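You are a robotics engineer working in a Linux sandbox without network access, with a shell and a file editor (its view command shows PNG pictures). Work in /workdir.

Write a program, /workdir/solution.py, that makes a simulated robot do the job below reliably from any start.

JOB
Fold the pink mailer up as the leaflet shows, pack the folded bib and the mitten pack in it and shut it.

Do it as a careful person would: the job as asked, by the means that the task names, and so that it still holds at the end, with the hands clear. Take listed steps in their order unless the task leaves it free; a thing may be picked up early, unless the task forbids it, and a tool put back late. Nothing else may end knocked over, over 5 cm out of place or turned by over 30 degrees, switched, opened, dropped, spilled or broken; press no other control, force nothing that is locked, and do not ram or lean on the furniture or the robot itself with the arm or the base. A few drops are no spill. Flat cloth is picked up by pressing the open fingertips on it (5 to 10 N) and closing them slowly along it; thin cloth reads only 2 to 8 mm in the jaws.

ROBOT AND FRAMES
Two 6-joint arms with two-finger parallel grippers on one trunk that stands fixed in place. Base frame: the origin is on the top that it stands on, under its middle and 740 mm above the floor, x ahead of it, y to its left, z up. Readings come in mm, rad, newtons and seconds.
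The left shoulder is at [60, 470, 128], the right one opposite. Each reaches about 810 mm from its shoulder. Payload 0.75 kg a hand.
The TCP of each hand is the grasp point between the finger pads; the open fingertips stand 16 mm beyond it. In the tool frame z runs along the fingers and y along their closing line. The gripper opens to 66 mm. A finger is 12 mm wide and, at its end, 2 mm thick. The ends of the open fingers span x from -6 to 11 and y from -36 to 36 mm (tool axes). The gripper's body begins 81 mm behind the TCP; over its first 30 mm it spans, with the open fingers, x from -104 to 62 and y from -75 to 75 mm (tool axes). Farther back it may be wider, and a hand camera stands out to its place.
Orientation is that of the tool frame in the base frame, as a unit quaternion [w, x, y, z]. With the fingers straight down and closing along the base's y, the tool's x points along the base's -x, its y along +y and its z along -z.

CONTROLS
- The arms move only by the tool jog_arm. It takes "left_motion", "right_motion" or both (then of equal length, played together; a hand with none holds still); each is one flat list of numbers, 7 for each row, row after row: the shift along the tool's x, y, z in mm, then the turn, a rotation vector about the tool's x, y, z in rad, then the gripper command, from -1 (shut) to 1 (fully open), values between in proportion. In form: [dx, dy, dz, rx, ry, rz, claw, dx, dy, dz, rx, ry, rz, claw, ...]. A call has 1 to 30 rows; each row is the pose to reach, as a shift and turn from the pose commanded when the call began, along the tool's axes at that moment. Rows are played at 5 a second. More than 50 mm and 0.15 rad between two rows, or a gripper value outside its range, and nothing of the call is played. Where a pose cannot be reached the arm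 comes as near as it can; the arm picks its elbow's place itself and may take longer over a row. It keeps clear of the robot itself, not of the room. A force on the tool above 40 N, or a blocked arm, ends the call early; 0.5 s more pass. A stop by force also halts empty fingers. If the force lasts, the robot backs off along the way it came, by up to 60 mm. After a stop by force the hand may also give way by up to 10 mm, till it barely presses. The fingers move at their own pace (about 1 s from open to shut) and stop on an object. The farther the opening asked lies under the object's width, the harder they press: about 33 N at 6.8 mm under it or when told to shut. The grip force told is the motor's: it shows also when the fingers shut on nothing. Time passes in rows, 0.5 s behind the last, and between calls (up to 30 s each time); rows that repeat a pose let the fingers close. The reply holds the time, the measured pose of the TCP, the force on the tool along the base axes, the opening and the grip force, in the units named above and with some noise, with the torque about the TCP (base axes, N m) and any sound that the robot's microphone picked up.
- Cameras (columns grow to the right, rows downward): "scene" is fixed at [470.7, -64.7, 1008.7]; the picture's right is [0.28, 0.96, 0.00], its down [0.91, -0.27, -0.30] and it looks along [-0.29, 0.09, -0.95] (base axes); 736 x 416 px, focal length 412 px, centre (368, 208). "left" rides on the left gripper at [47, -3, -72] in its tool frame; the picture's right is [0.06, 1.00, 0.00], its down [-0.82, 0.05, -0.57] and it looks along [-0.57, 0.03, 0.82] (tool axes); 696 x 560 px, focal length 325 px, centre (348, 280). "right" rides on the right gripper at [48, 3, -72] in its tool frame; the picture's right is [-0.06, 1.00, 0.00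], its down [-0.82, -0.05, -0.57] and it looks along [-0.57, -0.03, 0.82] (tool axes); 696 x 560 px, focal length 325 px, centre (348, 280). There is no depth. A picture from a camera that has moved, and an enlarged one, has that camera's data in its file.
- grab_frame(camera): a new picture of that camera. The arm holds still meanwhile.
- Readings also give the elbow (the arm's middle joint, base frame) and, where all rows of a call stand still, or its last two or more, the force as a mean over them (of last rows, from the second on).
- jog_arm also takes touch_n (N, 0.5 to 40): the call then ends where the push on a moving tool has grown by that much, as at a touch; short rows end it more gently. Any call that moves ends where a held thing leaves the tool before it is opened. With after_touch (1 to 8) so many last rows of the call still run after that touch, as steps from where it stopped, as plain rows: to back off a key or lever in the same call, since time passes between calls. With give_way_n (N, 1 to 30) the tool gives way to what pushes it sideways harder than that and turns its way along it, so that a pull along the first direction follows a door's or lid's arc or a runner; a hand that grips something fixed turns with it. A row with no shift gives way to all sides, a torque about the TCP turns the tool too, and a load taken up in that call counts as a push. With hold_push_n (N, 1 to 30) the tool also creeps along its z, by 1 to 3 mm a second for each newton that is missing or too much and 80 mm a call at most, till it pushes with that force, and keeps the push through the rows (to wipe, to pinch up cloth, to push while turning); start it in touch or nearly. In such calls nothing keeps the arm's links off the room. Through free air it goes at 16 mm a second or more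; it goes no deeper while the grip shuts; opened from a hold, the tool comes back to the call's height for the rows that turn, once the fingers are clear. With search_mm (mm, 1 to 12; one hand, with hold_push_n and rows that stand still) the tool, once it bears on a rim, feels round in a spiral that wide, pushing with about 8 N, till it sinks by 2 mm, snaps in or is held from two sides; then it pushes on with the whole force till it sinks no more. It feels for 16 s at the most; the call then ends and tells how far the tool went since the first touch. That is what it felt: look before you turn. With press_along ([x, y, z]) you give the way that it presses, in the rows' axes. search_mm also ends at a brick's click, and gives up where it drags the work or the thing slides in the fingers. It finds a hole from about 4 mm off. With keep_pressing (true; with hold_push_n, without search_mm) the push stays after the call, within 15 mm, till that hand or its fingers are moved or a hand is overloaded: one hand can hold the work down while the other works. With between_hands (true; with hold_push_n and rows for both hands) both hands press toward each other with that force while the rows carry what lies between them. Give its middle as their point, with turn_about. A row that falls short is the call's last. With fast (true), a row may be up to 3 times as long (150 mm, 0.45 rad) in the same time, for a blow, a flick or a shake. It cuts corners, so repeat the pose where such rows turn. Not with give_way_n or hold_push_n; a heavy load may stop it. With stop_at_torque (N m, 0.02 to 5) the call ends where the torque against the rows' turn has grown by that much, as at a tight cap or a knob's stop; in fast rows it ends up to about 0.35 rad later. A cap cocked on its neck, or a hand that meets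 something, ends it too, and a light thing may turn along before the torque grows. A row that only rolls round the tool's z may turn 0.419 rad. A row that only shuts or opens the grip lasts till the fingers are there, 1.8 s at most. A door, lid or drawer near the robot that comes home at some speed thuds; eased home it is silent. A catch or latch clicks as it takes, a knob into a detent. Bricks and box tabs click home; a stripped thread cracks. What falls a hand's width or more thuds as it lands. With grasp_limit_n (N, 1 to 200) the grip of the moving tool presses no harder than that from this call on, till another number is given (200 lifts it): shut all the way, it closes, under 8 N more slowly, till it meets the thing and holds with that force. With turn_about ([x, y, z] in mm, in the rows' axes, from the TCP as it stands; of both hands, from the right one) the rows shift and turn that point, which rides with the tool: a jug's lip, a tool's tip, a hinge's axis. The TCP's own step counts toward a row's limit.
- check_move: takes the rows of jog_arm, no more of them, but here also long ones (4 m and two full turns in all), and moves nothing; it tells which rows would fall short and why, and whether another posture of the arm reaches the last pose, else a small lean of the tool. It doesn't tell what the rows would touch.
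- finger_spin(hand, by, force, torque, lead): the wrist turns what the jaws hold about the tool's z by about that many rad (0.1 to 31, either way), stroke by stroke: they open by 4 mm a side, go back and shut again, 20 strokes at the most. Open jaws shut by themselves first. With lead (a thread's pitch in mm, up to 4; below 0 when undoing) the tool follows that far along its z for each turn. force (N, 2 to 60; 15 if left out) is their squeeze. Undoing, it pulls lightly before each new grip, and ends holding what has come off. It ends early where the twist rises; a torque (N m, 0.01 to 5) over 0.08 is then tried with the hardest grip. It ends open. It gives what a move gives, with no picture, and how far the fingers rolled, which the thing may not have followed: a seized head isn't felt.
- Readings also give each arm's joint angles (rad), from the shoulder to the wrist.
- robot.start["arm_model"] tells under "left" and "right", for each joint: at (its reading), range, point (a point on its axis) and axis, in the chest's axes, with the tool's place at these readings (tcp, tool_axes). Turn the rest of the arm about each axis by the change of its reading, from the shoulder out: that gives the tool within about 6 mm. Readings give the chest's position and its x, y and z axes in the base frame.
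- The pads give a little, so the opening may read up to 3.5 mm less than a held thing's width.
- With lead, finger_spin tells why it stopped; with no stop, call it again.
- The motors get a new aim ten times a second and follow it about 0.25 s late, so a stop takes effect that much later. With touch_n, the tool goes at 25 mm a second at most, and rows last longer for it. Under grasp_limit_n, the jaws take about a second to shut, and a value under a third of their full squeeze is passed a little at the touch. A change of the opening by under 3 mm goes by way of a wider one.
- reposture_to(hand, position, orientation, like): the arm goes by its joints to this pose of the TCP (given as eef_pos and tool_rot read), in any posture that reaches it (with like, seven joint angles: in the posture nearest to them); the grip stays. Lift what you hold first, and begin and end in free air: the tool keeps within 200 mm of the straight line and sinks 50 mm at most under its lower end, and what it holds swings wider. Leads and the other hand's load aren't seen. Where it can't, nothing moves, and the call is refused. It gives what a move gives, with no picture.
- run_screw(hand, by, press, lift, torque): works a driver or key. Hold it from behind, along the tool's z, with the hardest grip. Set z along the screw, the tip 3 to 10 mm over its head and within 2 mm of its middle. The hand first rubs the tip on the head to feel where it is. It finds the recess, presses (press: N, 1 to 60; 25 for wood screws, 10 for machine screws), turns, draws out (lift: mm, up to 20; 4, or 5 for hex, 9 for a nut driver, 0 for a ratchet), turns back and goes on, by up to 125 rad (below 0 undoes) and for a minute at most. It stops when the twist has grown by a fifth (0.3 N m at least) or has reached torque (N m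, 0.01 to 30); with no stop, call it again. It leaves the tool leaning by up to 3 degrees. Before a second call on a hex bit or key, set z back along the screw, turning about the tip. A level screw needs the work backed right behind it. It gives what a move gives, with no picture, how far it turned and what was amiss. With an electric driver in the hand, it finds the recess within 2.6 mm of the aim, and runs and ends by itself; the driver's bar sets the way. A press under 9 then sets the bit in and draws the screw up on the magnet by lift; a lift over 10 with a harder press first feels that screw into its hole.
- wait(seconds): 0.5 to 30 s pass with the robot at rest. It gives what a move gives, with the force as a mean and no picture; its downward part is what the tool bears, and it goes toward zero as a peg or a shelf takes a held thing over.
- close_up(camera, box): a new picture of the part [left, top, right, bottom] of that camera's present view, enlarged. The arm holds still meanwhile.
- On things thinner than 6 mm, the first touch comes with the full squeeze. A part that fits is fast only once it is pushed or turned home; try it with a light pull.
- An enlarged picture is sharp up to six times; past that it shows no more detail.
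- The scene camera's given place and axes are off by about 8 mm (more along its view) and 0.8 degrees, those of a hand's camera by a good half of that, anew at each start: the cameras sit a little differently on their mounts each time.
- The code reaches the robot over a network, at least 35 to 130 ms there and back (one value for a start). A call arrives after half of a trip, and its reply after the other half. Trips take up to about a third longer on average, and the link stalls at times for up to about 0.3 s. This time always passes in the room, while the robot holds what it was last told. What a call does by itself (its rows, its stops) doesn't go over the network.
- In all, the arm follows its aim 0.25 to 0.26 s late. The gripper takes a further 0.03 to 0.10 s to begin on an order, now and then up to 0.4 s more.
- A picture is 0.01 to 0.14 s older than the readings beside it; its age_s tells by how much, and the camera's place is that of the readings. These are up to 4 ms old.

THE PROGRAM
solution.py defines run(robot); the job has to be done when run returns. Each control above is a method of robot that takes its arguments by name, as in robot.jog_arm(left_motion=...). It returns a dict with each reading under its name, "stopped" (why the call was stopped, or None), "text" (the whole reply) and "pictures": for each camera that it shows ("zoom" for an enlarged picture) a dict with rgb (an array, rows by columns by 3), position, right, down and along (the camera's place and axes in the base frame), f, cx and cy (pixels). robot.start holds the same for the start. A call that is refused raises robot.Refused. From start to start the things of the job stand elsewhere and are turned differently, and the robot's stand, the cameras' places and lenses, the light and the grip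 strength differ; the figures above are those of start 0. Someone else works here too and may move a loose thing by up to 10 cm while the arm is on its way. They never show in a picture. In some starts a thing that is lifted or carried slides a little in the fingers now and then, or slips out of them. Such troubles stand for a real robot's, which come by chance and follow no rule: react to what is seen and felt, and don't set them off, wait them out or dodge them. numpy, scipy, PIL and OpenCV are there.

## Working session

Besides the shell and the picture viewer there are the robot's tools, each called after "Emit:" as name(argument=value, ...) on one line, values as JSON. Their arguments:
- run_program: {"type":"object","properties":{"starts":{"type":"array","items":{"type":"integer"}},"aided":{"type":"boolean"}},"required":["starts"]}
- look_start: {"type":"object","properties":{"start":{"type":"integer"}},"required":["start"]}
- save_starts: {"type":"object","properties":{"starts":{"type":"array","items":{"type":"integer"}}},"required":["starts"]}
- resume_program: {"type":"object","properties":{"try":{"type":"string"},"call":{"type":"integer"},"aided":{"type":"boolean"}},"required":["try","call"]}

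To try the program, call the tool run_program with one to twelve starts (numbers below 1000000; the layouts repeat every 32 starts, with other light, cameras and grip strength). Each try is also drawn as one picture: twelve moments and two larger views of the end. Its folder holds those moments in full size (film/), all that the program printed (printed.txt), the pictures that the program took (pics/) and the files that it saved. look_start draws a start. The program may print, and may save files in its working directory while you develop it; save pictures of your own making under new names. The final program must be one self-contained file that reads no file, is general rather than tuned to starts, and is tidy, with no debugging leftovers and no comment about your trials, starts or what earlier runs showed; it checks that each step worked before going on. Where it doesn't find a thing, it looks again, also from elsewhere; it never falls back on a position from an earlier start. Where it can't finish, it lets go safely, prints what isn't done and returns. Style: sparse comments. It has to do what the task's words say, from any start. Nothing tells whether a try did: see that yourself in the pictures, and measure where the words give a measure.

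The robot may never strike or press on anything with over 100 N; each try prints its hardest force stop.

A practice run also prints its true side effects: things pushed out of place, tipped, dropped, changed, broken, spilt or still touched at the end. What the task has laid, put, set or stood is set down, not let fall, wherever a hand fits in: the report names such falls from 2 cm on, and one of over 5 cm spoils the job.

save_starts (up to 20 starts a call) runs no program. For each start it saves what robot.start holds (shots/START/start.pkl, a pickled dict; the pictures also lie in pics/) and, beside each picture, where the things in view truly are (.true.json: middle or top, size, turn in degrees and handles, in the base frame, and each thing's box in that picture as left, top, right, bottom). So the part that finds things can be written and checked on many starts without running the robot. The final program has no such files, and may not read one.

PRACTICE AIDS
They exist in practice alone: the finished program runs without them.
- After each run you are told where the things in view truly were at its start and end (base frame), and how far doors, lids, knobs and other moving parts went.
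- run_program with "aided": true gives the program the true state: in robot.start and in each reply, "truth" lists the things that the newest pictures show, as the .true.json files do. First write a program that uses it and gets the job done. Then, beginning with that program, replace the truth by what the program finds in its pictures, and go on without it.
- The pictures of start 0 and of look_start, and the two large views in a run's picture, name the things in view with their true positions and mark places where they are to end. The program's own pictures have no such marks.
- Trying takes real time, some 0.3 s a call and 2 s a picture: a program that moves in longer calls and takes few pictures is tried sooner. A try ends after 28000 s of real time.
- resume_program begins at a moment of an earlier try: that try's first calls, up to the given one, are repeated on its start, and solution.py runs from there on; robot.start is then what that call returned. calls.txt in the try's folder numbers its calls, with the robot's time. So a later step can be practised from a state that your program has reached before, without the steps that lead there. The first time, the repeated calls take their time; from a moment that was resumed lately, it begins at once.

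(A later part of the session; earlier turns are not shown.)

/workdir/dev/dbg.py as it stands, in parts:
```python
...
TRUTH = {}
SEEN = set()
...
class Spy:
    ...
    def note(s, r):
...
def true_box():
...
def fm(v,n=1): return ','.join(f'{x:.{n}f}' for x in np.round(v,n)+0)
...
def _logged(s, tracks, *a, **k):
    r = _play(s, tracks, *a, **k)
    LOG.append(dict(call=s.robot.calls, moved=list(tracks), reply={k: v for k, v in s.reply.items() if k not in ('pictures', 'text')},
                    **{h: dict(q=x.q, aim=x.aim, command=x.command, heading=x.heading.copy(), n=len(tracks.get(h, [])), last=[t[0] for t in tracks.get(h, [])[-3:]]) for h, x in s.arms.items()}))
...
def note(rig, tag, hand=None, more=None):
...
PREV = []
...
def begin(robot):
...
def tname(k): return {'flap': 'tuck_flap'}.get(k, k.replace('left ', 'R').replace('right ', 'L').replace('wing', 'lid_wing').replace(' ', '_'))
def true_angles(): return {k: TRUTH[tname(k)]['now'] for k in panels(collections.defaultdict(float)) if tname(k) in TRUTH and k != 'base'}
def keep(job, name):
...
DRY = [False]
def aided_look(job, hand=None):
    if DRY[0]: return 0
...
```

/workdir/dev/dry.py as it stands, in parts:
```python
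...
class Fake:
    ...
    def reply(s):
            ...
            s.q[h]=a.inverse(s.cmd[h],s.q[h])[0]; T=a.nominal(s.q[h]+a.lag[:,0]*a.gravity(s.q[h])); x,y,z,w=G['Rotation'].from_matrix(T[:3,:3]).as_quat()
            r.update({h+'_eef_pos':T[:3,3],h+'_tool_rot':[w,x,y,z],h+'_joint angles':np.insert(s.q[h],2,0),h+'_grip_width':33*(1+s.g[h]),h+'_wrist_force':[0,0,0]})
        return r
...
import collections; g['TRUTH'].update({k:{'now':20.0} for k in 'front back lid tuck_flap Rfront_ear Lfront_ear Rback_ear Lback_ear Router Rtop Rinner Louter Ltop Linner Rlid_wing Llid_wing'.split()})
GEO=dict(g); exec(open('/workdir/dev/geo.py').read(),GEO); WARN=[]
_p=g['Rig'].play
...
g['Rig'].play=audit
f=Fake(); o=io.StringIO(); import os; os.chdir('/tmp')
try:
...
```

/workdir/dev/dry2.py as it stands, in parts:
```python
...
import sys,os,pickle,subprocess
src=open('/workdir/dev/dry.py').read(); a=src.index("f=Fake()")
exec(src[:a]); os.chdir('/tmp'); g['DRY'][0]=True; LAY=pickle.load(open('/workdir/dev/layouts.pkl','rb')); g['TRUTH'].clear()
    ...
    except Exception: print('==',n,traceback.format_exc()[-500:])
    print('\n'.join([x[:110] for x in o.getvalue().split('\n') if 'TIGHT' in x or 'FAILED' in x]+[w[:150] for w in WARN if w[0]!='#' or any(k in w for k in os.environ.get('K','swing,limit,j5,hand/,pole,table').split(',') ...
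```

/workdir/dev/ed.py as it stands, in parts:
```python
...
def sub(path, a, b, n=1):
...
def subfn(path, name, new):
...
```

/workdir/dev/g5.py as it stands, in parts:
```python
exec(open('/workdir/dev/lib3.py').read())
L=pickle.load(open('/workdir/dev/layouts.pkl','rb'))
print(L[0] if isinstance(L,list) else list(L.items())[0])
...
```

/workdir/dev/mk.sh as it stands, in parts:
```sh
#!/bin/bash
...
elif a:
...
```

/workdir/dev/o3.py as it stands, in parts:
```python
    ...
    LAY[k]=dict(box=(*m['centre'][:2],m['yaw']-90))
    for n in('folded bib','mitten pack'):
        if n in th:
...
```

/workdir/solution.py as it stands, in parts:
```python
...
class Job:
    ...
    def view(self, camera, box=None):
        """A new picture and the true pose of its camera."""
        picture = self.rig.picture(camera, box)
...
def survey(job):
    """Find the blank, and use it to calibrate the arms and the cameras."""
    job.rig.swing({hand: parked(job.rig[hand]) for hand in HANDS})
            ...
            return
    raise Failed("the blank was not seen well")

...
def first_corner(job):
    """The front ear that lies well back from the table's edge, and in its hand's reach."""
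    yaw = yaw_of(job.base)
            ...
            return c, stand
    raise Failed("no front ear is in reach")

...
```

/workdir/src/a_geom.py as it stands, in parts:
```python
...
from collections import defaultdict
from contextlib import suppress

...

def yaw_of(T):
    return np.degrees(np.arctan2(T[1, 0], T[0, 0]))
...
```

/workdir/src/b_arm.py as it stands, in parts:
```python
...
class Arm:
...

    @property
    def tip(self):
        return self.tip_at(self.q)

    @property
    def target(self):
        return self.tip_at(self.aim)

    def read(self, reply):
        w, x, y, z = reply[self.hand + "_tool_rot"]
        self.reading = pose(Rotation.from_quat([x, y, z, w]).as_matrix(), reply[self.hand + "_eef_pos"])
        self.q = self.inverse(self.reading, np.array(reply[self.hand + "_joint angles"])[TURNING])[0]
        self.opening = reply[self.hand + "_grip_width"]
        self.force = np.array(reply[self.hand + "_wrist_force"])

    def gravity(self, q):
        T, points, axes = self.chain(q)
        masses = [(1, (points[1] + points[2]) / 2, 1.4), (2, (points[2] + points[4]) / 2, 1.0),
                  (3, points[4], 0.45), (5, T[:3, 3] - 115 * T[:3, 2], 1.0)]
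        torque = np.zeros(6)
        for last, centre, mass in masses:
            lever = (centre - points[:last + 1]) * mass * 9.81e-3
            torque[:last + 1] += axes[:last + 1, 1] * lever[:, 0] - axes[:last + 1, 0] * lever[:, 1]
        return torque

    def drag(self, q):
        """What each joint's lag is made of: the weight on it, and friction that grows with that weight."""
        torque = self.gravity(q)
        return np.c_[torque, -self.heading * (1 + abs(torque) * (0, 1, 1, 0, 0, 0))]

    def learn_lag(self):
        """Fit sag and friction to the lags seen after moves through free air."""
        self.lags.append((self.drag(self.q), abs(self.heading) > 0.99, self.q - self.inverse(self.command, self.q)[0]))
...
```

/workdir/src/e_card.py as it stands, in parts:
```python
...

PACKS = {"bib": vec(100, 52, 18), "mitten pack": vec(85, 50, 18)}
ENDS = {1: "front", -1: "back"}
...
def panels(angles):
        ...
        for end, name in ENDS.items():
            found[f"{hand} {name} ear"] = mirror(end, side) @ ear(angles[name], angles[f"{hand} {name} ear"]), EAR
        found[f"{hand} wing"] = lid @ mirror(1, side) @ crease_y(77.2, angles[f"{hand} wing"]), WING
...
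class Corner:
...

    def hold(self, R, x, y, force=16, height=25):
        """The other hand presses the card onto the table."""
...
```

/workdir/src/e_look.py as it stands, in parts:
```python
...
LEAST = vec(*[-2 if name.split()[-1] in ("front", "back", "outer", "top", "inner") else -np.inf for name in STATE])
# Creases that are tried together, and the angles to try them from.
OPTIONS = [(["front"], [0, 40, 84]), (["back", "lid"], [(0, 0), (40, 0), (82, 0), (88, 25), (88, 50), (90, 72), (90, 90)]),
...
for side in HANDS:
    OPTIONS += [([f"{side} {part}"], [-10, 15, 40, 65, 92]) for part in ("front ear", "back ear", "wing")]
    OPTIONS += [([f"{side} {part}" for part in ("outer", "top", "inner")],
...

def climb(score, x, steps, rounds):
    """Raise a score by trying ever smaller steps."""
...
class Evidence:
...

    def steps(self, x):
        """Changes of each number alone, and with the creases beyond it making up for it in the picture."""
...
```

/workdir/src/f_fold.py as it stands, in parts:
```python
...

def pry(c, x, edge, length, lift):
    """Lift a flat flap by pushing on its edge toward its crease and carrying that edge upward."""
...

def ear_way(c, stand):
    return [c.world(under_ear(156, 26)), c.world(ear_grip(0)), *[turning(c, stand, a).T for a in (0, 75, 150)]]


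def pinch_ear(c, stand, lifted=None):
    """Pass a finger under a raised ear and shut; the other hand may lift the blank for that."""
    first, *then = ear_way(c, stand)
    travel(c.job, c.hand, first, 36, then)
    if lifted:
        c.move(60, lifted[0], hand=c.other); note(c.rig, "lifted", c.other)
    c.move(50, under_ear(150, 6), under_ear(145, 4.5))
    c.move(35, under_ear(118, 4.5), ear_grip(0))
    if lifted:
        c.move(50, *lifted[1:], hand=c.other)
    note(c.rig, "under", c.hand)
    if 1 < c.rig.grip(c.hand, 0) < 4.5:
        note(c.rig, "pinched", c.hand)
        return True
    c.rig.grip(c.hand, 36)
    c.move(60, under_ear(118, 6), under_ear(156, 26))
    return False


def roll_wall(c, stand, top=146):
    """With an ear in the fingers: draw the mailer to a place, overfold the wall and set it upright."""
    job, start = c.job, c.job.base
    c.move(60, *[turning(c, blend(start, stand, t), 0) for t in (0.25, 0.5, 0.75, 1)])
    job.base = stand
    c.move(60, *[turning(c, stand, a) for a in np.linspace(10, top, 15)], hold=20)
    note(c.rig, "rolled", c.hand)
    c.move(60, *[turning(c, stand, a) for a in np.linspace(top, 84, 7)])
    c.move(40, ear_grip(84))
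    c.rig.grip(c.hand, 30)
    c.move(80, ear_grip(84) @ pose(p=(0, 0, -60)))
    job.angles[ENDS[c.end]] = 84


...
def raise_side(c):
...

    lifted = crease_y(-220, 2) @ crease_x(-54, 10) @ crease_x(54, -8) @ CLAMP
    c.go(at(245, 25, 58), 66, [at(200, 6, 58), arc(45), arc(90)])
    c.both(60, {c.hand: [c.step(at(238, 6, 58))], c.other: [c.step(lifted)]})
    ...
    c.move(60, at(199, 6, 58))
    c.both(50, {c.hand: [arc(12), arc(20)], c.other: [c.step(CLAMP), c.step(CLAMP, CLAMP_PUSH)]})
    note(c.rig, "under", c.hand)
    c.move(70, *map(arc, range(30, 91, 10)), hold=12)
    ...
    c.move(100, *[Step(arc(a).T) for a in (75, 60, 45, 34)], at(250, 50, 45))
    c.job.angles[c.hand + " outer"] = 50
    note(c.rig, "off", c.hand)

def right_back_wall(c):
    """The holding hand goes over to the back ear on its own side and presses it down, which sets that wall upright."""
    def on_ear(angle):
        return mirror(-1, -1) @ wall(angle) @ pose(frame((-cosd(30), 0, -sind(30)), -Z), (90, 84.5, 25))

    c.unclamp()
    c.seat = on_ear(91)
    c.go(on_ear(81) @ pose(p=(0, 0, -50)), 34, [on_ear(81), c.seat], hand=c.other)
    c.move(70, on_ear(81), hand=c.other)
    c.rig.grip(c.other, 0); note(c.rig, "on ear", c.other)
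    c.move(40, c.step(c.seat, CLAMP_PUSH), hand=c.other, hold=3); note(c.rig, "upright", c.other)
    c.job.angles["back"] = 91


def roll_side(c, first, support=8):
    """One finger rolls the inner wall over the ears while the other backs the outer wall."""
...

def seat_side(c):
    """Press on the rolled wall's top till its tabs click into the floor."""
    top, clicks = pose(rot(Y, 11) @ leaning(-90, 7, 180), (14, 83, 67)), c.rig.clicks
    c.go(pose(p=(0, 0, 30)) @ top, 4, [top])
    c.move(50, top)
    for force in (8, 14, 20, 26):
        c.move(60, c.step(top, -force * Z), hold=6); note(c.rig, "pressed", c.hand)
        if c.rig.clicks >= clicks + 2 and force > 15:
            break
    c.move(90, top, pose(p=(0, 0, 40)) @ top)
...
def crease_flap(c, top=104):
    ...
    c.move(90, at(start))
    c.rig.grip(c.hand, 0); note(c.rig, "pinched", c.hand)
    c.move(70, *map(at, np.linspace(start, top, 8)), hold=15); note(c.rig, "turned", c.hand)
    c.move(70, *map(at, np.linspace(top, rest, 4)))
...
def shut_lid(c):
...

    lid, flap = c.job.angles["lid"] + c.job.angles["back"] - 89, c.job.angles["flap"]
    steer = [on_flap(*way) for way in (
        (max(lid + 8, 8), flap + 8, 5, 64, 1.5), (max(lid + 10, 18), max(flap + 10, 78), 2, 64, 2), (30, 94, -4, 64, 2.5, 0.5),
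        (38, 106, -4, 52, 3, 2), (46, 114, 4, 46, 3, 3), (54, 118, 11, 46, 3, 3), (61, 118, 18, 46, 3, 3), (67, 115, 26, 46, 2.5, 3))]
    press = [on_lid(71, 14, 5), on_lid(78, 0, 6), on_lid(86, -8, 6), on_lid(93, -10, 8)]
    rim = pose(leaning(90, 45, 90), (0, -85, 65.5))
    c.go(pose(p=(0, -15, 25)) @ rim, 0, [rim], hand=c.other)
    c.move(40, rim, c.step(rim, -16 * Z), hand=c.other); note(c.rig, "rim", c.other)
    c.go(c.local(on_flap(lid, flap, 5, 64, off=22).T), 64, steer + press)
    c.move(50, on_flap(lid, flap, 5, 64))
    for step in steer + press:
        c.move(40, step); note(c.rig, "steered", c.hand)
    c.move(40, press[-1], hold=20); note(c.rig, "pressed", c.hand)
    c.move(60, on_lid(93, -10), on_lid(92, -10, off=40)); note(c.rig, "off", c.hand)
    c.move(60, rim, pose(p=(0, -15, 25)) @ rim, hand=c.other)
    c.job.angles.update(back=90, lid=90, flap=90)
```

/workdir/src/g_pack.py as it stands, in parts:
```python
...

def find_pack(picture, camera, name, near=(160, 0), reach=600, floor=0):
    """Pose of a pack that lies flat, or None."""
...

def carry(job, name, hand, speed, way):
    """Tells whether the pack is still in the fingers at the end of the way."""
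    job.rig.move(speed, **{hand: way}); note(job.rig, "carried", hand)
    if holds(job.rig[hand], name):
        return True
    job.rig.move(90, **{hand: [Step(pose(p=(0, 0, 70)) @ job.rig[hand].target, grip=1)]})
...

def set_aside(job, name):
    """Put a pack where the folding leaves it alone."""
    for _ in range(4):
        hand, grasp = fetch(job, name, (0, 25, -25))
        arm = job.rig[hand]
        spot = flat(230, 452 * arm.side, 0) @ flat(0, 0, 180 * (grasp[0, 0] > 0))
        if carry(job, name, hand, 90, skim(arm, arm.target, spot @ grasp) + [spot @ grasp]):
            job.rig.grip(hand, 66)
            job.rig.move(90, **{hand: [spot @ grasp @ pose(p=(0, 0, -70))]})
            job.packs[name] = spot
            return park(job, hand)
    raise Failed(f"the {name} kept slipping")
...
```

```bash
cd /workdir; cp -r src dev/src_v3; python3 - <<'E'
import sys,re; sys.path.insert(0,'/workdir/dev')
from ed import *
# ---- vision
s=open('src/e_look.py').read()
i=s.index('    def steps(self, x):')
s=s[:i]+'''    def steps(self, x, free):
        """Changes of each free number alone, and with the creases making up for it in the picture."""
        def corners(x):
            return np.concatenate([layers[1] for _, layers in self.outlines(x)]).ravel()

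        plain, coupled = np.diag(STEPS)[free], []
        J = vec(*[corners(x + step) - corners(x) for step in plain]).T
        for i in range(len(free)):
            rest = [k for k in range(3, len(free)) if k != i]
            made_up = np.linalg.solve(J[:, rest].T @ J[:, rest] + 6 * np.eye(len(rest)), J[:, rest].T @ J[:, i])
            if np.linalg.norm(made_up) > 0.2:
                coupled.append(plain[i] - made_up @ plain[rest])
        return vec(*plain, *coupled)


def fit_mailer(picture, camera, expected, doubts, held):
    """Pose and crease angles as listed in STATE, and the share of the seen area that bears them out."""
    coarse, fine = (Evidence(picture, camera, (*expected[:2], 30), grain) for grain in (2.0, 1.0))
    loose = {name for part in doubts for name in PARTS[part][0]}
    loose.update(*[PARTS[end][0] for end in ENDS.values() if expected[STATE.index(end)] > 20])
    free = [i for i, name in enumerate(STATE) if i < 3 or name in loose]

    def judged(evidence, edges=1):
        def score(x):
            off = ((x - expected) / STEPS) ** 2
            return evidence.score(x, edges) - 0.6 * np.log1p(off / 1.7).sum() - 0.5 * held * off[:3].sum() - 99 * (x < LEAST).any()
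        return score

    shifts = np.zeros((5, len(STATE)))
    shifts[:, :3] = vec((20, 0, 0), (0, 20, 0), (0, 0, 8), (14, 0, 6), (14, 0, -6)) @ rot(Z, expected[2]).T
    x, _ = climb(judged(coarse, 0), expected, shifts, 5)
    x, best = climb(judged(coarse), x, coarse.steps(x, free), 2)
    for part in doubts:
        own = [STATE.index(name) for name in PARTS[part][0]]
        for angles in PARTS[part][1]:
            trial = x.copy()
            trial[own] = angles
            if abs(trial - x).max() > 12 and judged(coarse)(trial) > best - 25:
                x, best = max((x, best), climb(judged(coarse), trial, np.diag(STEPS)[own], 2), key=lambda fit: fit[1])
    x, _ = climb(judged(fine), x, fine.steps(x, free), 4)
    return x, fine.agreement(x)


def look(job, *doubts, hand=None):
    """Bring up to date the mailer's pose and the angles of the given parts; tells how far it has moved."""
    before, held = job.base, any(arm.push.any() for arm in job.rig.arms.values())
    expected = np.r_[before[:2, 3], yaw_of(before), [job.angles[name] for name in CREASES]]
    for margin in (30, 60, 60, 160):
        x, agreement = fit_mailer(*(job.view(hand) if hand else job.close_view(margin)), expected, doubts, held or bool(hand))
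        settled = (abs(x - expected)[:3] < (8, 8, 4)).all() and (held or agreement > 0.9)
        expected[:3], job.base = x[:3], before if hand else flat(*x[:3])
        if settled:
            break
    job.angles.update(zip(CREASES, x[3:])); looked(job, before, expected, doubts, agreement)
    return apart(before, job.base)[0]
'''
s=s.replace('''    def steps(self, x, free):''','''    def agreement(self, x):
        """Pink under the mailer, against that with the pink beside it and the ground at its rim."""
        covered, window = np.minimum(self.draw(x), 1), np.ones((25, 25))
        pink, rim = self.face > 0.5, covered > cv2.erode(covered, window)
        return (pink * covered).sum() / ((pink * cv2.dilate(covered, window)).sum() + (rim & (self.face < -0.5)).sum() + 1)

    def steps(self, x, free):''')
i=s.index('# Creases that are tried together'); j=s.index('def climb')
s=s[:i]+'''# The creases of each part, and the angles to try them from.
PARTS = {"front": (["front"], [0, 20, 40, 60, 84]), "back": (["back", "lid"], [(a, 0) for a in (0, 20, 40, 60, 82)]),
         "flap": (["flap"], [0, 30, 58]),
         "lid": (["lid", "flap"], [(0, 58), (20, 62), (35, 68), (50, 68), (62, 68), (62, 110), (75, 103), (80, 50), (90, 90)]),
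         **{f"{hand} {part}": ([f"{hand} {part}"], [-10, 15, 40, 65, 92])
            for hand in HANDS for part in ("front ear", "back ear", "wing")},
         **{f"{hand} side": ([f"{hand} {part}" for part in ("outer", "top", "inner")],
                             [(0, 0, 0), (0, 0, 25), (20, 0, 0), (45, 0, 0), (48, 45, 10), (48, 54, 40), (48, 46, 64), (90, 86, 94)])
            for hand in HANDS}}


'''+s[j:]
open('src/e_look.py','w').write(s)

# ---- holding
s=open('src/e_card.py').read(); i=s.index('    def hold(self')
s=s[:i]+'''    @property
    def seat(self):
        return self.local(self.rig[self.other].target)

    def pinch(self, hand):
        if not 1 < self.rig.grip(hand, 0) < 4.5:
            raise Failed(f"the {hand} hand missed the card")

    def hold(self, R, x, y, force):
        """The other hand presses the card onto the table."""
        T = pose(R, (x, y, 3.5))
        self.go(T @ back(25), 0, [T], hand=self.other)
        self.move(110, T @ back(14), hand=self.other)
        self.move(40, T, self.step(T, -force * Z), hand=self.other)

    def let_go(self):
        self.move(110, self.seat, self.seat @ back(25), hand=self.other)

    def clamp(self, stand, seat=CLAMP):
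        """The other hand grips the front wall, draws the mailer to a place and presses it onto the table."""
        self.go(seat @ back(50), 44, [seat], hand=self.other)
        self.move(80, seat, hand=self.other)
        self.pinch(self.other); note(self.rig, "clamped", self.other)
        self.job.base, self.job.angles["front"] = stand, 90
        self.move(60, seat, self.step(seat, CLAMP_PUSH), hand=self.other)

    def unclamp(self):
        self.move(60, self.seat, hand=self.other)
        self.rig.grip(self.other, 40)
        self.move(110, self.seat @ back(50), hand=self.other)
        self.job.angles["front"] = 86
'''
open('src/e_card.py','w').write(s)
sub('src/a_geom.py','def yaw_of(T):','''def back(distance):
    return pose(p=(0, 0, -distance))


def yaw_of(T):''')
for f in ('f_fold','g_pack'):
    s=open(f'src/{f}.py').read(); s=re.sub(r'@ pose\(p=\(0, 0, -(\w+)\)\)',r'@ back(\1)',s); open(f'src/{f}.py','w').write(s)

# ---- folding
subfn('src/f_fold.py','ear_way','''
def ear_way(c, stand):
    return [c.world(under_ear(156, 26)), c.world(ear_grip(0)), *[turning(c, stand, a).T for a in (0, 75, 150)]]
''')
subfn('src/f_fold.py','pinch_ear','''
def pinch_ear(c, stand, lifted=None):
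    """Pass a finger under a raised ear and shut; the other hand may lift the blank for that."""
    first, *then = ear_way(c, stand)
    travel(c.job, c.hand, first, 36, then)
    if lifted:
        c.move(60, lifted[0], hand=c.other)
    c.move(50, under_ear(150, 6), under_ear(145, 4.5))
    c.move(35, under_ear(118, 4.5), ear_grip(0))
    if lifted:
        c.move(50, *lifted[1:], hand=c.other)
    c.pinch(c.hand); note(c.rig, "pinched", c.hand)


def pinch_standing_ear(c, stand):
    grip = ear_grip(c.job.angles[ENDS[c.end]])
    c.go(grip @ back(55), 44, [grip, turning(c, stand, 75), turning(c, stand, 150)])
    c.move(60, grip)
    c.pinch(c.hand); note(c.rig, "pinched standing", c.hand)
''')
subfn('src/f_fold.py','roll_wall','''
def roll_wall(c, stand, top=146):
    """With an ear in the fingers: draw the mailer to a place, overfold the wall and set it upright."""
    job, start = c.job, c.job.base
    angle = job.angles[ENDS[c.end]] * (job.angles[ENDS[c.end]] >= STANDING)
    c.move(60, *[turning(c, blend(start, stand, t), angle) for t in (0.25, 0.5, 0.75, 1)])
    job.base, job.angles[ENDS[c.end]], job.angles[f"{c.hand} {ENDS[c.end]} ear"] = stand, 83, 0
    c.move(60, *[turning(c, stand, a) for a in np.linspace(angle + 10, top, 15)], hold=20); note(c.rig, "rolled", c.hand)
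    c.move(60, *[turning(c, stand, a) for a in np.linspace(top, 84, 7)])
    c.move(40, ear_grip(84))
    c.rig.grip(c.hand, 30)
    c.move(80, ear_grip(84) @ back(60))
''')
sub('src/f_fold.py','def pry(','STANDING = 15  # from this angle on, the fingers get round the ear of a wall without help\n\n\ndef pry(')
sub('src/f_fold.py','''    lifted = crease_y(-220, 2) @ crease_x(-54, 10) @ crease_x(54, -8) @ CLAMP
''','''    seat = c.seat
    lifted = crease_y(-220, 2) @ crease_x(-54, 10) @ crease_x(54, -8) @ seat
''')
sub('src/f_fold.py','c.other: [c.step(CLAMP), c.step(CLAMP, CLAMP_PUSH)]})\n    note(c.rig, "under"','c.other: [c.step(seat), c.step(seat, CLAMP_PUSH)]})\n    note(c.rig, "under"')
sub('src/f_fold.py','c.job.angles[c.hand + " outer"] = 50','c.job.angles[c.hand + " outer"] = 45')
subfn('src/f_fold.py','right_back_wall','''
def right_back_wall(c):
    """The holding hand goes over to the back ear on its own side and presses it down, which sets that wall upright."""
    def on_ear(angle):
        return mirror(-1, -1) @ wall(angle) @ pose(frame((-cosd(30), 0, -sind(30)), -Z), (90, 84.5, 25))

    c.unclamp()
    c.go(on_ear(81) @ back(50), 34, [on_ear(81), on_ear(91)], hand=c.other)
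    c.move(70, on_ear(81), hand=c.other)
    c.pinch(c.other)
    c.move(40, c.step(on_ear(91), CLAMP_PUSH), hand=c.other, hold=3); note(c.rig, "upright", c.other)
    c.job.angles["back"] = 91
''')
subfn('src/f_fold.py','roll_side','''
def roll_side(c, first):
    """One finger rolls the inner wall over the ears while the other backs the outer wall."""
    def at(y, z, lean, opening=66, push=(0, 0), finger=-Y):
        return c.step(fingertip(leaning(-90, lean, 90), (17, y, z), finger, opening), vec(0, *push), opening)

    creases, seat = PARTS[c.hand + " side"][0], c.seat
    over = [at(88 - (46 + a / 15) * sind(a), 65 + (46 + a / 15) * cosd(a), 31, push=(-2 * cosd(a), -2 * sind(a)))
            for a in range(15, 91, 15)]
    if sum(c.job.angles[name] for name in creases[1:]) < 60:
        start, *rise = [at(90 + r * cosd(a), HINGE + r * sind(a), 32, push=(-a / 90 * (r < 120), 0))
                        for r, a in ((130, 28), (108, 34), (108, 48), (108, 62), (108, 76), (108, 90))]
    else:  # the wall has been rolled before and has sprung open
        start, *rise = [at(*way, finger=Y) for way in ((175, 46, 64), (127, 23, 64), (117, 32, 62), (104, 38, 48), (91, 37, 35))]
        over = over[-1:]
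    hook = [at(35, 52, 24, 64, (0, -2)), at(39, 38, 17, 56, (0, -2)), at(47, 27, 9, 45, (0, -1))]
    # The tabs ride up on the floor before they reach their slots, so the inner finger rises.
    home = [at(56, 22, 3, 35), at(64, 20, 0, 26), at(71, 22, 5, 19), at(76, 23, 6, 13), at(80, 23, 3, 9)]
    c.go(c.local(start.T), 66, rise + over + hook + home)
    # With the front wall leaning out, its ear props the side wall's top and keeps the tabs high.
    c.both(80, {c.hand: rise, c.other: [c.step(crease_x(54, -8) @ seat, CLAMP_PUSH)]})
    c.move(45, *over, hold=5); note(c.rig, "over", c.hand)
    c.move(35, *hook, *home, hold=3); note(c.rig, "home", c.hand)
    if c.rig[c.hand].opening > 15:
        c.job.angles.update(zip(creases, (48, 54, 40)))
        c.move(50, at(60, 30, 5, 40), at(42, 60, 28), at(42, 90, 35), at(100, 100, 60))
        raise Failed("the inner wall jammed")
    c.job.angles.update(zip(creases, (90, 86, 94)))
    c.move(40, c.step(seat, CLAMP_PUSH), hand=c.other)
    if first:
        right_back_wall(c)
    c.rig.grip(c.hand, 0, grasp_limit_n=10); note(c.rig, "pinched", c.hand)
    c.move(60, at(84, 23, 0, 0, (0, -10)), at(84, 14, 0, 0, (0, -22)), hold=5); note(c.rig, "pressed", c.hand)
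    c.move(100, at(84, max(c.local(c.rig[c.hand].tip)[2, 3], 4), 0, 0, (0, -6))); note(c.rig, "eased", c.hand)
    c.rig.grip(c.hand, 30, grasp_limit_n=200); note(c.rig, "opened", c.hand)
    c.move(90, at(70, 72, 0, 30), pose(p=(15, 10, 25)) @ c.local(at(70, 72, 0, 30).T)); note(c.rig, "left it", c.hand)
''')
subfn('src/f_fold.py','seat_side','''
def seat_side(c):
    """Press on the rolled wall's top till its tabs click into the floor."""
    top = pose(rot(Y, 11) @ leaning(-90, 7, 180), (14, 83, 67))
    c.go(pose(p=30 * Z) @ top, 4, [top])
    c.move(50, top)
    c.move(60, c.step(top, -22 * Z), hold=6); note(c.rig, "seated", c.hand)
    c.move(90, top, pose(p=40 * Z) @ top)
''')
sub('src/f_fold.py','c.rig.grip(c.hand, 0); note(c.rig, "pinched", c.hand)\n    c.move(70, *map(at','c.pinch(c.hand); note(c.rig, "pinched", c.hand)\n    c.move(70, *map(at')
s=open('src/f_fold.py').read(); i=s.index('    lid, flap = c.job.angles["lid"] + c.job.angles["back"] - 89')
s=s[:i]+'''    lid, flap = c.job.angles["lid"] + c.job.angles["back"] - 89, c.job.angles["flap"]
    steer = [on_flap(max(a, lid + 6), max(b, flap + 8), *rest) for a, b, *rest in (
        (8, 60, 5, 64, 1.5), (18, 78, 2, 64, 2), (30, 94, -4, 64, 2.5, 0.5), (38, 106, -4, 52, 3, 2), (46, 114, 4, 46, 3, 3),
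        (54, 118, 11, 46, 3, 3), (61, 118, 18, 46, 3, 3), (67, 115, 26, 46, 2.5, 3))]
    press = [on_lid(*way) for way in ((71, 14, 5), (78, 0, 6), (86, -8, 6), (93, -10, 8)) if way[0] > lid or way[0] > 90]
    if lid > 60 and flap > 85:
        start, opening, way = on_lid(lid, 0, off=30), 46, [on_lid(lid, 0)] + press
    else:
        start, opening, way = on_flap(lid, flap, 5, 64, off=22), 64, [on_flap(lid, flap, 5, 64)] + steer + press
    rim = pose(leaning(90, 45, 90), (0, -85, 65.5))
    c.go(pose(p=(0, -15, 25)) @ rim, 0, [rim], hand=c.other)
    c.move(40, rim, c.step(rim, -16 * Z), hand=c.other); note(c.rig, "rim", c.other)
    c.go(c.local(start.T), opening, way)
    for step in way:
        c.move(40, step); note(c.rig, "steered", c.hand)
        if apart(c.rig[c.hand].tip, step.T)[0] > 16:
            raise Failed("the lid is caught")
    c.move(40, way[-1], hold=20); note(c.rig, "pressed", c.hand)
    c.move(60, on_lid(93, -10), on_lid(92, -10, off=40))
    c.move(60, rim, pose(p=(0, -15, 25)) @ rim, hand=c.other)
    c.job.angles.update(back=90, lid=90, flap=90)
'''; open('src/f_fold.py','w').write(s)

# ---- packs
subfn('src/g_pack.py','carry','''
def carry(job, name, hand, speed, way):
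    if not job.rig.move(speed, **{hand: way}) or not holds(job.rig[hand], name):
        raise Failed(f"the {name} slipped or met something")
''')
subfn('src/g_pack.py','set_aside','''
def set_aside(job, name):
    """Put a pack where the folding leaves it alone."""
    hand, grasp = fetch(job, name, (0, 25, -25))
    arm = job.rig[hand]
    spot = flat(230, 452 * arm.side, 0) @ flat(0, 0, 180 * (grasp[0, 0] > 0))
    carry(job, name, hand, 90, skim(arm, arm.target, spot @ grasp) + [spot @ grasp]); note(job.rig, "aside", hand)
    job.rig.grip(hand, 66)
    job.rig.move(90, **{hand: [spot @ grasp @ back(70)]})
    job.packs[name] = spot
''')
subfn('src/g_pack.py','put_in','''
def in_tray(job, name, pack):
    length, width, _ = PACKS[name] / 2
    return (abs(apply(inv(job.base) @ pack, [(u, v, 0) for u in (length, -length) for v in (width, -width)])) < (50, 75, 99)).all()


def put_in(job, name):
    """Lay a pack into the tray, on what is there; the hand leans forward to keep off the open lid."""
    hand, grasp = fetch(job, name)
    arm, side = job.rig[hand], SIDE[hand]
    turn, floor = flat(0, 0, 90 * side * np.sign(grasp[0, 0])), 2.4 + sum(PACKS[other][2] for other in job.packed)
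    spot = np.mean([(-10, 0), *job.packed.values()], axis=0)

    def at(x, y, z, lean=9):
        return job.base @ pose(rot(Y, lean), (x, y, z)) @ turn @ grasp

    low, now = at(*spot, floor + 6), (inv(job.base) @ arm.target)[:3, 3]
    if abs(now[1]) > 150:
        carry(job, name, hand, 110, skim(arm, arm.target, at(25, 175 * side, 0, 0)))
    over = at(15, 165 * side, 78) if abs(now[1]) > 150 else pose(p=(84 - now[2]) * Z) @ arm.target
    carry(job, name, hand, 90, [over, at(8, spot[1], 78)])
    carry(job, name, hand, 60, [low])
    job.rig.grip(hand, PACKS[name][1] + 6); note(job.rig, "laid", hand)
    job.rig.move(60, **{hand: [low @ back(25)]})
    job.rig.move(90, **{hand: [Step(at(10, 0, 95), grip=1)]})
    check_packed(job, name, hand)


def check_packed(job, name, camera):
    floor = 2.4 + sum(PACKS[other][2] for other in job.packed)
    pack = find_pack(*job.view(camera), name, job.base[:2, 3], 50, floor); note(job.rig, "in tray", None, [0] if pack is None else np.r_[(inv(job.base) @ pack)[:2, 3], yaw_of(inv(job.base) @ pack)])
    if pack is not None and in_tray(job, name, pack):
        job.packed[name] = (inv(job.base) @ pack)[:2, 3]
''')
E
cat > src/h_job.py <<'E'


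# ---------------------------------------------------------------- the job

class Job:
    """What is known of the room: the mailer's pose and crease angles, and where the packs are."""

    def __init__(self, robot):
        self.robot, self.rig = robot, Rig(robot)
        self.base, self.angles = np.eye(4), defaultdict(float)
        self.packs, self.packed, self.cleared = {}, {}, set()
        self.scene, self.scene_fix, self.surveyed = robot.start["pictures"]["scene"], np.eye(4), False

    def view(self, camera, box=None):
        """A new picture and the true pose of its camera."""
        picture = self.rig.picture(camera, box)
        if camera == "scene":
            return picture, self.scene_fix @ camera_pose(picture)
        arm = self.rig[camera]
        return picture, arm.correction(arm.q) @ camera_pose(picture) @ arm.mount

    def close_view(self, margin=30):
        P = apply(inv(self.scene_fix @ camera_pose(self.scene)), card_points(self))
        uv, border = pixels(self.scene, P), margin * self.scene["f"] / P[:, 2].mean()
        return self.view("scene", np.clip([uv.min(0) - border, uv.max(0) + border], 0, self.scene["rgb"].shape[1::-1]).ravel())


def survey(job):
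    """Find the blank, and use it to calibrate the arms and the cameras."""
    job.rig.swing({hand: parked(job.rig[hand]) for hand in HANDS})
    job.base, _ = find_blank(*job.view("scene"))
    picture, camera = job.close_view()
    before = fit_blank(picture, inv(camera) @ job.base)[0]
    job.base = calibrate(job.rig, job.base)
    after, _, share = fit_blank(job.close_view()[0], before); note(job.rig, "scene", None, [share * 10, *apart(before, after)])
    if share < 0.4 or np.greater(apart(before, after), (4, 0.02)).any():
        raise Failed("the blank was not seen well")
    job.scene_fix, job.surveyed = job.base @ inv(after) @ inv(camera_pose(picture)), True


def clear_table(job):
    for name in PACKS:
        if name not in job.packs:
            search(job, name)
    for name in PACKS:
        if name not in job.cleared:
            set_aside(job, name)
            job.cleared.add(name)


def first_corner(job):
    """The front ear that lies well back from the table's edge, and in its hand's reach."""
    yaw = yaw_of(job.base)
    for hand in HANDS[::1 if yaw + np.clip(job.base[1, 3] / 4, -10, 10) > 0 else -1]:
        c, stand = Corner(job, hand), flat(205, 0, -10 * SIDE[hand])
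        first, *then = ear_way(c, stand)
        with suppress(Failed):
            job.rig[hand].posture(first, then)
            return c, stand
    raise Failed("no front ear is in reach")


def fold_front(job):
    c, stand = first_corner(job)
    if job.angles["front"] < STANDING:
        c.hold(leaning(90, 15, -90), 78, -30, 20)
        if look(job) > 6:
            raise Failed("the mailer has moved")
        pry(c, 78, 135, 50, 38)
        job.angles[c.hand + " front ear"] = 18
        look(job)
        pinch_ear(c, stand)
        c.let_go()
        park(job, c.other)
    else:
        pinch_standing_ear(c, stand)
    roll_wall(c, stand)


def fold_back(job):
    hand = HANDS[int(yaw_of(job.base) > 0)]
    front, c, stand = Corner(job, hand), Corner(job, hand, -1), flat(222, 48 * SIDE[hand], -46 * SIDE[hand])
    front.clamp(stand, CLAMP @ flat(0, 0, 180))
    look(job)
    if job.angles["back"] < STANDING:
        seat = front.seat
        pinch_ear(c, stand, [front.step(crease_x(-280, 6) @ seat), front.step(seat), front.step(seat, CLAMP_PUSH)])
    else:
        pinch_standing_ear(c, stand)
    front.unclamp()
    park(job, c.other)
    roll_wall(c, stand)


def open_ears(job, hand):
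    return [end for end, name in ENDS.items() if job.angles[f"{hand} {name} ear"] < 75]


def fold_ears(job):
    hand = next(hand for hand in HANDS[::1 if yaw_of(job.base) > 0 else -1] if open_ears(job, hand))
    c, folded = Corner(job, hand), []
    c.clamp(flat(215, 0, -6 * SIDE[hand]))
    for end in open_ears(job, hand):
        look(job, *folded)
        fold_ear(Corner(job, hand, end))
        folded.append(f"{hand} {ENDS[end]} ear")
    c.unclamp()


def side_stands(job, hand):
    outer, top, inner = (job.angles[name] for name in PARTS[hand + " side"][0])
    return outer > 78 and top + inner > 150


def fold_side(job, hand):
    c = Corner(job, hand)
    c.clamp(flat(215, 0, -6 * SIDE[hand]))
    look(job)
    if job.angles[hand + " outer"] < 25 and job.angles[hand + " top"] < 30:
        raise_side(c)
        look(job, hand + " side")
        if job.angles[hand + " outer"] < 20:
            raise Failed("the side wall stayed down")
    first = not side_stands(job, c.other)
    roll_side(c, first)
    seat_side(c)
    c.unclamp()
    if not first:
        park(job, hand)
        seat_side(Corner(job, c.other))


def pack_up(job, name):
    if name not in job.packs:
        check_packed(job, name, "scene")
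    if name not in job.packed:
        put_in(job, name)


def fold_lid_parts(job, hand):
    front, c = Corner(job, hand), Corner(job, hand, -1)
    front.clamp(flat(230, -20 * SIDE[hand], -6 * SIDE[hand]), MID_CLAMP)
    look(job)
    if job.angles["flap"] < 42:
        crease_flap(c)
        look(job, "flap")
    if job.angles[hand + " wing"] < 80:
        fold_wing(c)
    front.unclamp()


def shut(job):
    c = Corner(job, "right")
    try:
        shut_lid(c)
    finally:
        withdraw(job)
        look(job, "lid")
        c.go(pose(leaning(-80, 55), (-30, 190, 150)), 66)
        look(job, "lid", hand=c.hand)


def withdraw(job):
    """Set down what is held, let go, draw the hands back and park them."""
    rig = job.rig
    for hand, arm in rig.arms.items():
        for _ in range(12):
            if arm.grip > -1 or arm.opening < 40 or arm.target[2, 3] < 9 or apart(arm.tip, arm.target)[0] > 5:
                break
            rig.move(50, **{hand: [pose(p=-min(10, arm.target[2, 3] - 7) * Z) @ arm.target]})
    near = cKDTree(things_points(job))
    for hand in sorted(HANDS, key=lambda hand: rig[hand].push.any()):
        arm = rig[hand]
        if arm.push.any() or near.query(hand_points(arm.tip, arm.opening))[0].min() < 8 or arm.grip == -1 and arm.opening > 1:
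            rig.move(60, **{hand: [arm.tip]})
            rig.grip(hand, min(66, max(arm.opening + 12, 30)), grasp_limit_n=200)
            with suppress(Failed):
                rig.move(70, **{hand: [arm.target @ back(40), pose(p=10 * Z) @ arm.target @ back(70)]}); note(rig, "withdrawn", hand)
    park(job, *HANDS)


def steps(job):
    """In order: what is to be done, whether it is, how it is done, the parts to look at afterwards and the tries allowed."""
    a, ears = job.angles, [name for name in PARTS if name.endswith("ear")]
    sides = [hand + " side" for hand in HANDS]
    yield "find the mailer", job.surveyed, survey, [], 3
    yield "move the packs aside", len(job.cleared) == len(PACKS), clear_table, [], 6
    yield "raise the front wall", a["front"] > 70, fold_front, ["front"], 6
    yield "raise the back wall", a["back"] > 70, fold_back, ["back"], 5
    yield "fold in the ears", not any(open_ears(job, hand) for hand in HANDS), fold_ears, ears, 7
    for i, hand in enumerate(HANDS):
        yield f"lock the {hand} side", side_stands(job, hand), partial(fold_side, hand=hand), sides[:i + 1], 5
    for name in PACKS:
        yield f"pack the {name}", name in job.packed, partial(pack_up, name=name), [], 5
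    for hand in HANDS:
        done = a["flap"] > 42 and a[hand + " wing"] > 80 or a["lid"] > 45
        yield f"crease the flap and the {hand} wing", done, partial(fold_lid_parts, hand=hand), ["flap", hand + " wing"], 4
    yield "shut the lid", a["lid"] + a["back"] > 173 and a["flap"] > 78, shut, [], 5


def work(job):
    tries = defaultdict(int)
    while to_do := [step for step in steps(job) if not step[1]]:
        name, _, action, parts, allowed = to_do[0]
        tries[name] += 1; begun(job, name, tries[name])
        if tries[name] > allowed:
            return
        try:
            action(job)
        except (Failed, job.robot.Refused) as trouble:
            print(f"{name}: {trouble}")
        withdraw(job)
        if job.surveyed and action is not shut:
            look(job, *parts)


def main(job):
    try:
        work(job)
    except (Failed, job.robot.Refused) as trouble:
        print(trouble)
        with suppress(Failed, job.robot.Refused):
            withdraw(job)
    undone = [name for name, done, *_ in steps(job) if not done]
    print("Not done: " + ", ".join(undone) if undone else "The mailer is packed and shut.")
E
sed -i 's/^from contextlib import suppress/from contextlib import suppress\nfrom functools import partial/' src/a_geom.py
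python3 - <<'E'
s=open('/workdir/dev/dbg.py').read(); i=s.index('def aided_look')
s=s[:i]+'''AB = {n: ''.join(w[0] for w in n.split()) if ' ' in n else n for n in CREASES}
_fit = fit_mailer; FITS = []
def fit_mailer(*a):
    r = _fit(*a); FITS.append((a, r)); return r
def looked(job, before, expected, doubts, agreement):
    x = FITS[-1][1][0]; o = f"#{job.robot.calls} look x{len(FITS)} {fm(x[:3],0)} ag{agreement:.2f} " + ' '.join(f"{AB[n]}={job.angles[n]:.0f}" for p in doubts for n in PARTS[p][0])
    t = None
    if 'centre' in TRUTH.get('pink_mailer', {}):
        if job.bias is None: job.bias = job.base @ inv(true_box())
        T = job.bias @ true_box(); A = true_angles(); t = np.r_[T[:2, 3], yaw_of(T), [A.get(k, 0) for k in CREASES]]; e = x - t
        if np.hypot(*e[:2]) > 2.5 or abs(e[2]) > 1.5: o += ' ERR ' + fm(e[:3]) + ('' if 'pink_mailer' in SEEN else ' stale')
        o += ''.join(f' !{AB[n]}{x[i+3]:.0f}/{t[i+3]:.0f}' for i, n in enumerate(CREASES) if abs(e[i+3]) > (7 if n in ('front', 'back', 'lid') else 15) and tname(n) in SEEN)
    pickle.dump(dict(fits=FITS, true=t, seen=set(SEEN)), open(f'see{job.robot.calls:03d}.pkl', 'wb')); FITS.clear()
    now = angles().split(); print(o, '|', ' '.join(w for w in now if w not in PREV)); PREV[:] = now
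def begun(job, name, n):
    print(f"== {name} ({n}) call {job.robot.calls} t={job.rig.reply['clock']:.0f}")
    if not DRY[0]:
        import io, contextlib
        with contextlib.redirect_stdout(io.StringIO()): keep(job, f'state{job.robot.calls:03d}')
'''
open('/workdir/dev/dbg.py','w').write(s)
E
cat > dev/full.py <<'E'
def run(robot):
    main(begin(robot))
E
cat > dev/dry3.py <<'E'
# dry run of the whole job after the survey for given layouts
import sys,os,pickle
src=open('/workdir/dev/dry.py').read(); exec(src[:src.index("f=Fake()")]); os.chdir('/tmp'); g['DRY'][0]=True; LAY=pickle.load(open('/workdir/dev/layouts.pkl','rb')); g['TRUTH'].clear()
_r=Fake.reply; HELD=[2.4]
def reply(s):
    r=_r(s)
    for h in s.arms:
        if s.g[h]==-1: r[h+'_grip_width']=HELD[0] if s.arms[h].nominal(s.q[h])[2,3]<250 and HELD[0] else 0
    return r
Fake.reply=reply; g['Job'].view=lambda s,*a:(None,None); g['look']=lambda *a,**k:0
def begun(job,name,n):
    HELD[0]=50 if 'pack' in name else 0 if 'shut' in name else 2.4; WARN.append(f'{name} {n}'); 
    if os.environ.get('HOOK'): exec(os.environ['HOOK'])
g['begun']=begun
for n in eval(sys.argv[1]):
    f=Fake(); o=io.StringIO(); WARN.clear(); l=LAY[n]
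    try:
        with contextlib.redirect_stdout(o):
            job=g['resume'](f); job.angles.clear(); job.base=g['flat'](*l['box']); flat=g['flat']; job.packs={}; job.packed={}; job.cleared=set(); job.surveyed=True
            where={'bib':flat(*l.get('folded bib',(150,-300,20))),'mitten pack':flat(*l.get('mitten pack',(150,300,20)))}
            job.rig.swing({h:g['parked'](job.rig[h]) for h in g['HANDS']}); WARN.clear()
            g['find_pack']=lambda p,c,name,near=0,reach=0,*a:job.base@flat(-10,0,90) if reach==50 else job.packs.get(name,where[name])
            g['main'](job)
        print('==',n,'ok',round(f.t),'s')
    except Exception: print('==',n,traceback.format_exc()[-700:])
    print('\n'.join([x[:110] for x in o.getvalue().split('\n') if x and ('TIGHT' in x or 'withdr' in x or x[0] not in '# ')]+[w[:150] for w in WARN if (w[0]!='#' and os.environ.get('V')) or w[0]=='#' and any(k in w for k in os.environ.get('K','swing,limit,j5,hand/,pole,table').split(','))]))
E
dev/mk.sh dev/full.py runs/051_start10/fold_front.pkl; V=1 timeout 550 python3 dev/dry3.py "[0,8]"
```

```text
== 0 ok 1024 s
#36 TIGHT l 78,115,62 e -1,2,0 P 0,0,0 F0/0 5.6,9.6 | 
#231 withdrawn r 23,0,181 e 1,0,-2 P 0,0,0 F0/0 | 
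#246 withdrawn l 23,0,183 e 1,0,-2 P 0,0,0 F0/0 | 
#278 withdrawn r 55,-30,159 e 1,0,3 P 0,0,0 F0/0 w52 | 
#281 TIGHT l 16,424,230 e 0,0,1 P 0,0,0 F0/0 1.1,0.3 | 
#301 withdrawn l 54,29,157 e 1,0,1 P 0,0,0 F0/0 w52 | 
#301 TIGHT l 54,29,157 e 1,0,1 P 0,0,0 F0/0 w52 4.6,2.6 | 
#304 TIGHT l 99,372,230 e 0,0,0 P 0,0,0 F0/0 0.7,-1.3 | 
#325 withdrawn l -3,143,108 e 0,0,0 P 0,0,0 F0/0 w30 | 
#328 withdrawn r 17,-8,125 e 1,0,2 P 0,0,0 F0/0 w58 | 
#328 TIGHT r 17,-8,125 e 1,0,2 P 0,0,0 F0/0 w58 0.6,-0.7 | 
shut the lid: the lid is caught
#333 TIGHT l 99,372,230 e 0,0,0 P 0,0,0 F0/0 0.7,-1.3 | 
#354 withdrawn l -3,143,108 e 0,0,0 P 0,0,0 F0/0 w30 | 
#357 withdrawn r 18,-8,125 e 0,0,1 P 0,0,0 F0/0 w58 | 
#357 TIGHT r 18,-8,125 e 0,0,1 P 0,0,0 F0/0 w58 0.3,-0.6 | 
shut the lid: the lid is caught
#362 TIGHT l 99,372,230 e 0,0,0 P 0,0,0 F0/0 0.7,-1.3 | 
#383 withdrawn l -3,143,108 e 0,0,0 P 0,0,0 F0/0 w30 | 
#386 withdrawn r 18,-8,125 e 0,0,0 P 0,0,0 F0/0 w58 | 
#386 TIGHT r 18,-8,125 e 0,0,0 P 0,0,0 F0/0 w58 0.1,-0.5 | 
shut the lid: the lid is caught
#391 TIGHT l 99,372,230 e 0,0,0 P 0,0,0 F0/0 0.7,-1.3 | 
#412 withdrawn l -3,143,108 e 0,0,0 P 0,0,0 F0/0 w30 | 
#415 withdrawn r 18,-8,125 e 0,0,0 P 0,0,0 F0/0 w58 | 
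#415 TIGHT r 18,-8,125 e 0,0,0 P 0,0,0 F0/0 w58 0.1,-0.5 | 
shut the lid: the lid is caught
#420 TIGHT l 99,372,230 e 0,0,0 P 0,0,0 F0/0 0.7,-1.3 | 
#441 withdrawn l -3,143,108 e 0,0,0 P 0,0,0 F0/0 w30 | 
#444 withdrawn r 18,-8,125 e 0,0,0 P 0,0,0 F0/0 w58 | 
#444 TIGHT r 18,-8,125 e 0,0,0 P 0,0,0 F0/0 w58 0.1,-0.5 | 
shut the lid: the lid is caught
Not done: shut the lid
move the packs aside 1
raise the front wall 1
raise the back wall 1
fold in the ears 1
fold in the ears 2
lock the left side 1
lock the right side 1
pack the bib 1
pack the mitten pack 1
crease the flap and the left wing 1
crease the flap and the right wing 1
#282 swing ['left'] tuck_flap/rail:-20
shut the lid 1
#329 swing ['right'] tuck_flap/f+:-27
shut the lid 2
#358 swing ['right'] tuck_flap/f+:-27
shut the lid 3
#387 swing ['right'] tuck_flap/f+:-27
shut the lid 4
#416 swing ['right'] tuck_flap/f+:-27
shut the lid 5
#445 swing ['right'] tuck_flap/f+:-27
shut the lid 6
== 8 ok 1018 s
#229 withdrawn r 23,0,181 e 1,0,-1 P 0,0,0 F0/0 | 
#244 withdrawn l 23,0,186 e 2,-1,-3 P 0,0,0 F0/0 | 
#276 withdrawn r 54,-29,157 e 1,0,1 P 0,0,0 F0/0 w52 | 
#276 TIGHT r 54,-29,157 e 1,0,1 P 0,0,0 F0/0 w52 4.6,2.6 | 
#279 TIGHT l 16,424,230 e 0,0,1 P 0,0,0 F0/0 1.1,0.3 | 
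#299 withdrawn l 55,29,157 e 1,0,1 P 0,0,0 F0/0 w52 | 
#299 TIGHT l 55,29,157 e 1,0,1 P 0,0,0 F0/0 w52 4.9,2.9 | 
#302 TIGHT l 99,372,230 e 0,1,0 P 0,0,0 F0/0 0.7,-1.3 | 
#323 withdrawn l -4,143,108 e 1,0,1 P 0,0,0 F0/0 w30 | 
#326 withdrawn r 18,-8,125 e 0,0,1 P 0,0,0 F0/0 w58 | 
#326 TIGHT r 18,-8,125 e 0,0,1 P 0,0,0 F0/0 w58 0.3,-0.6 | 
shut the lid: the lid is caught
#331 TIGHT l 99,372,230 e 0,0,1 P 0,0,0 F0/0 0.7,-1.3 | 
#352 withdrawn l -3,143,108 e 0,0,0 P 0,0,0 F0/0 w30 | 
#355 withdrawn r 18,-8,125 e 0,0,0 P 0,0,0 F0/0 w58 | 
#355 TIGHT r 18,-8,125 e 0,0,0 P 0,0,0 F0/0 w58 0.1,-0.5 | 
shut the lid: the lid is caught
#360 TIGHT l 99,372,230 e 0,0,0 P 0,0,0 F0/0 0.7,-1.3 | 
#381 withdrawn l -3,143,108 e 0,0,0 P 0,0,0 F0/0 w30 | 
#384 withdrawn r 18,-8,125 e 0,0,0 P 0,0,0 F0/0 w58 | 
#384 TIGHT r 18,-8,125 e 0,0,0 P 0,0,0 F0/0 w58 0.1,-0.5 | 
shut the lid: the lid is caught
#389 TIGHT l 99,372,230 e 0,0,0 P 0,0,0 F0/0 0.7,-1.3 | 
#410 withdrawn l -3,143,108 e 0,0,0 P 0,0,0 F0/0 w30 | 
#413 withdrawn r 18,-8,125 e 0,0,0 P 0,0,0 F0/0 w58 | 
#413 TIGHT r 18,-8,125 e 0,0,0 P 0,0,0 F0/0 w58 0.1,-0.5 | 
shut the lid: the lid is caught
#418 TIGHT l 99,372,230 e 0,0,0 P 0,0,0 F0/0 0.7,-1.3 | 
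#439 withdrawn l -3,143,108 e 0,0,0 P 0,0,0 F0/0 w30 | 
#442 withdrawn r 18,-8,125 e 0,0,0 P 0,0,0 F0/0 w58 | 
#442 TIGHT r 18,-8,125 e 0,0,0 P 0,0,0 F0/0 w58 0.1,-0.5 | 
shut the lid: the lid is caught
Not done: shut the lid
move the packs aside 1
raise the front wall 1
#36 swing ['right']  limit j6 5
raise the back wall 1
#76 swing ['right']  limit j5 5
fold in the ears 1
fold in the ears 2
lock the left side 1
lock the right side 1
pack the bib 1
pack the mitten pack 1
crease the flap and the left wing 1
crease the flap and the right wing 1
#280 swing ['left'] tuck_flap/rail:-20
shut the lid 1
#327 swing ['right'] tuck_flap/f+:-27
shut the lid 2
#356 swing ['right'] tuck_flap/f+:-27
shut the lid 3
#385 swing ['right'] tuck_flap/f+:-27
shut the lid 4
#414 swing ['right'] tuck_flap/f+:-27
shut the lid 5
#443 swing ['right'] tuck_flap/f+:-27
shut the lid 6
```

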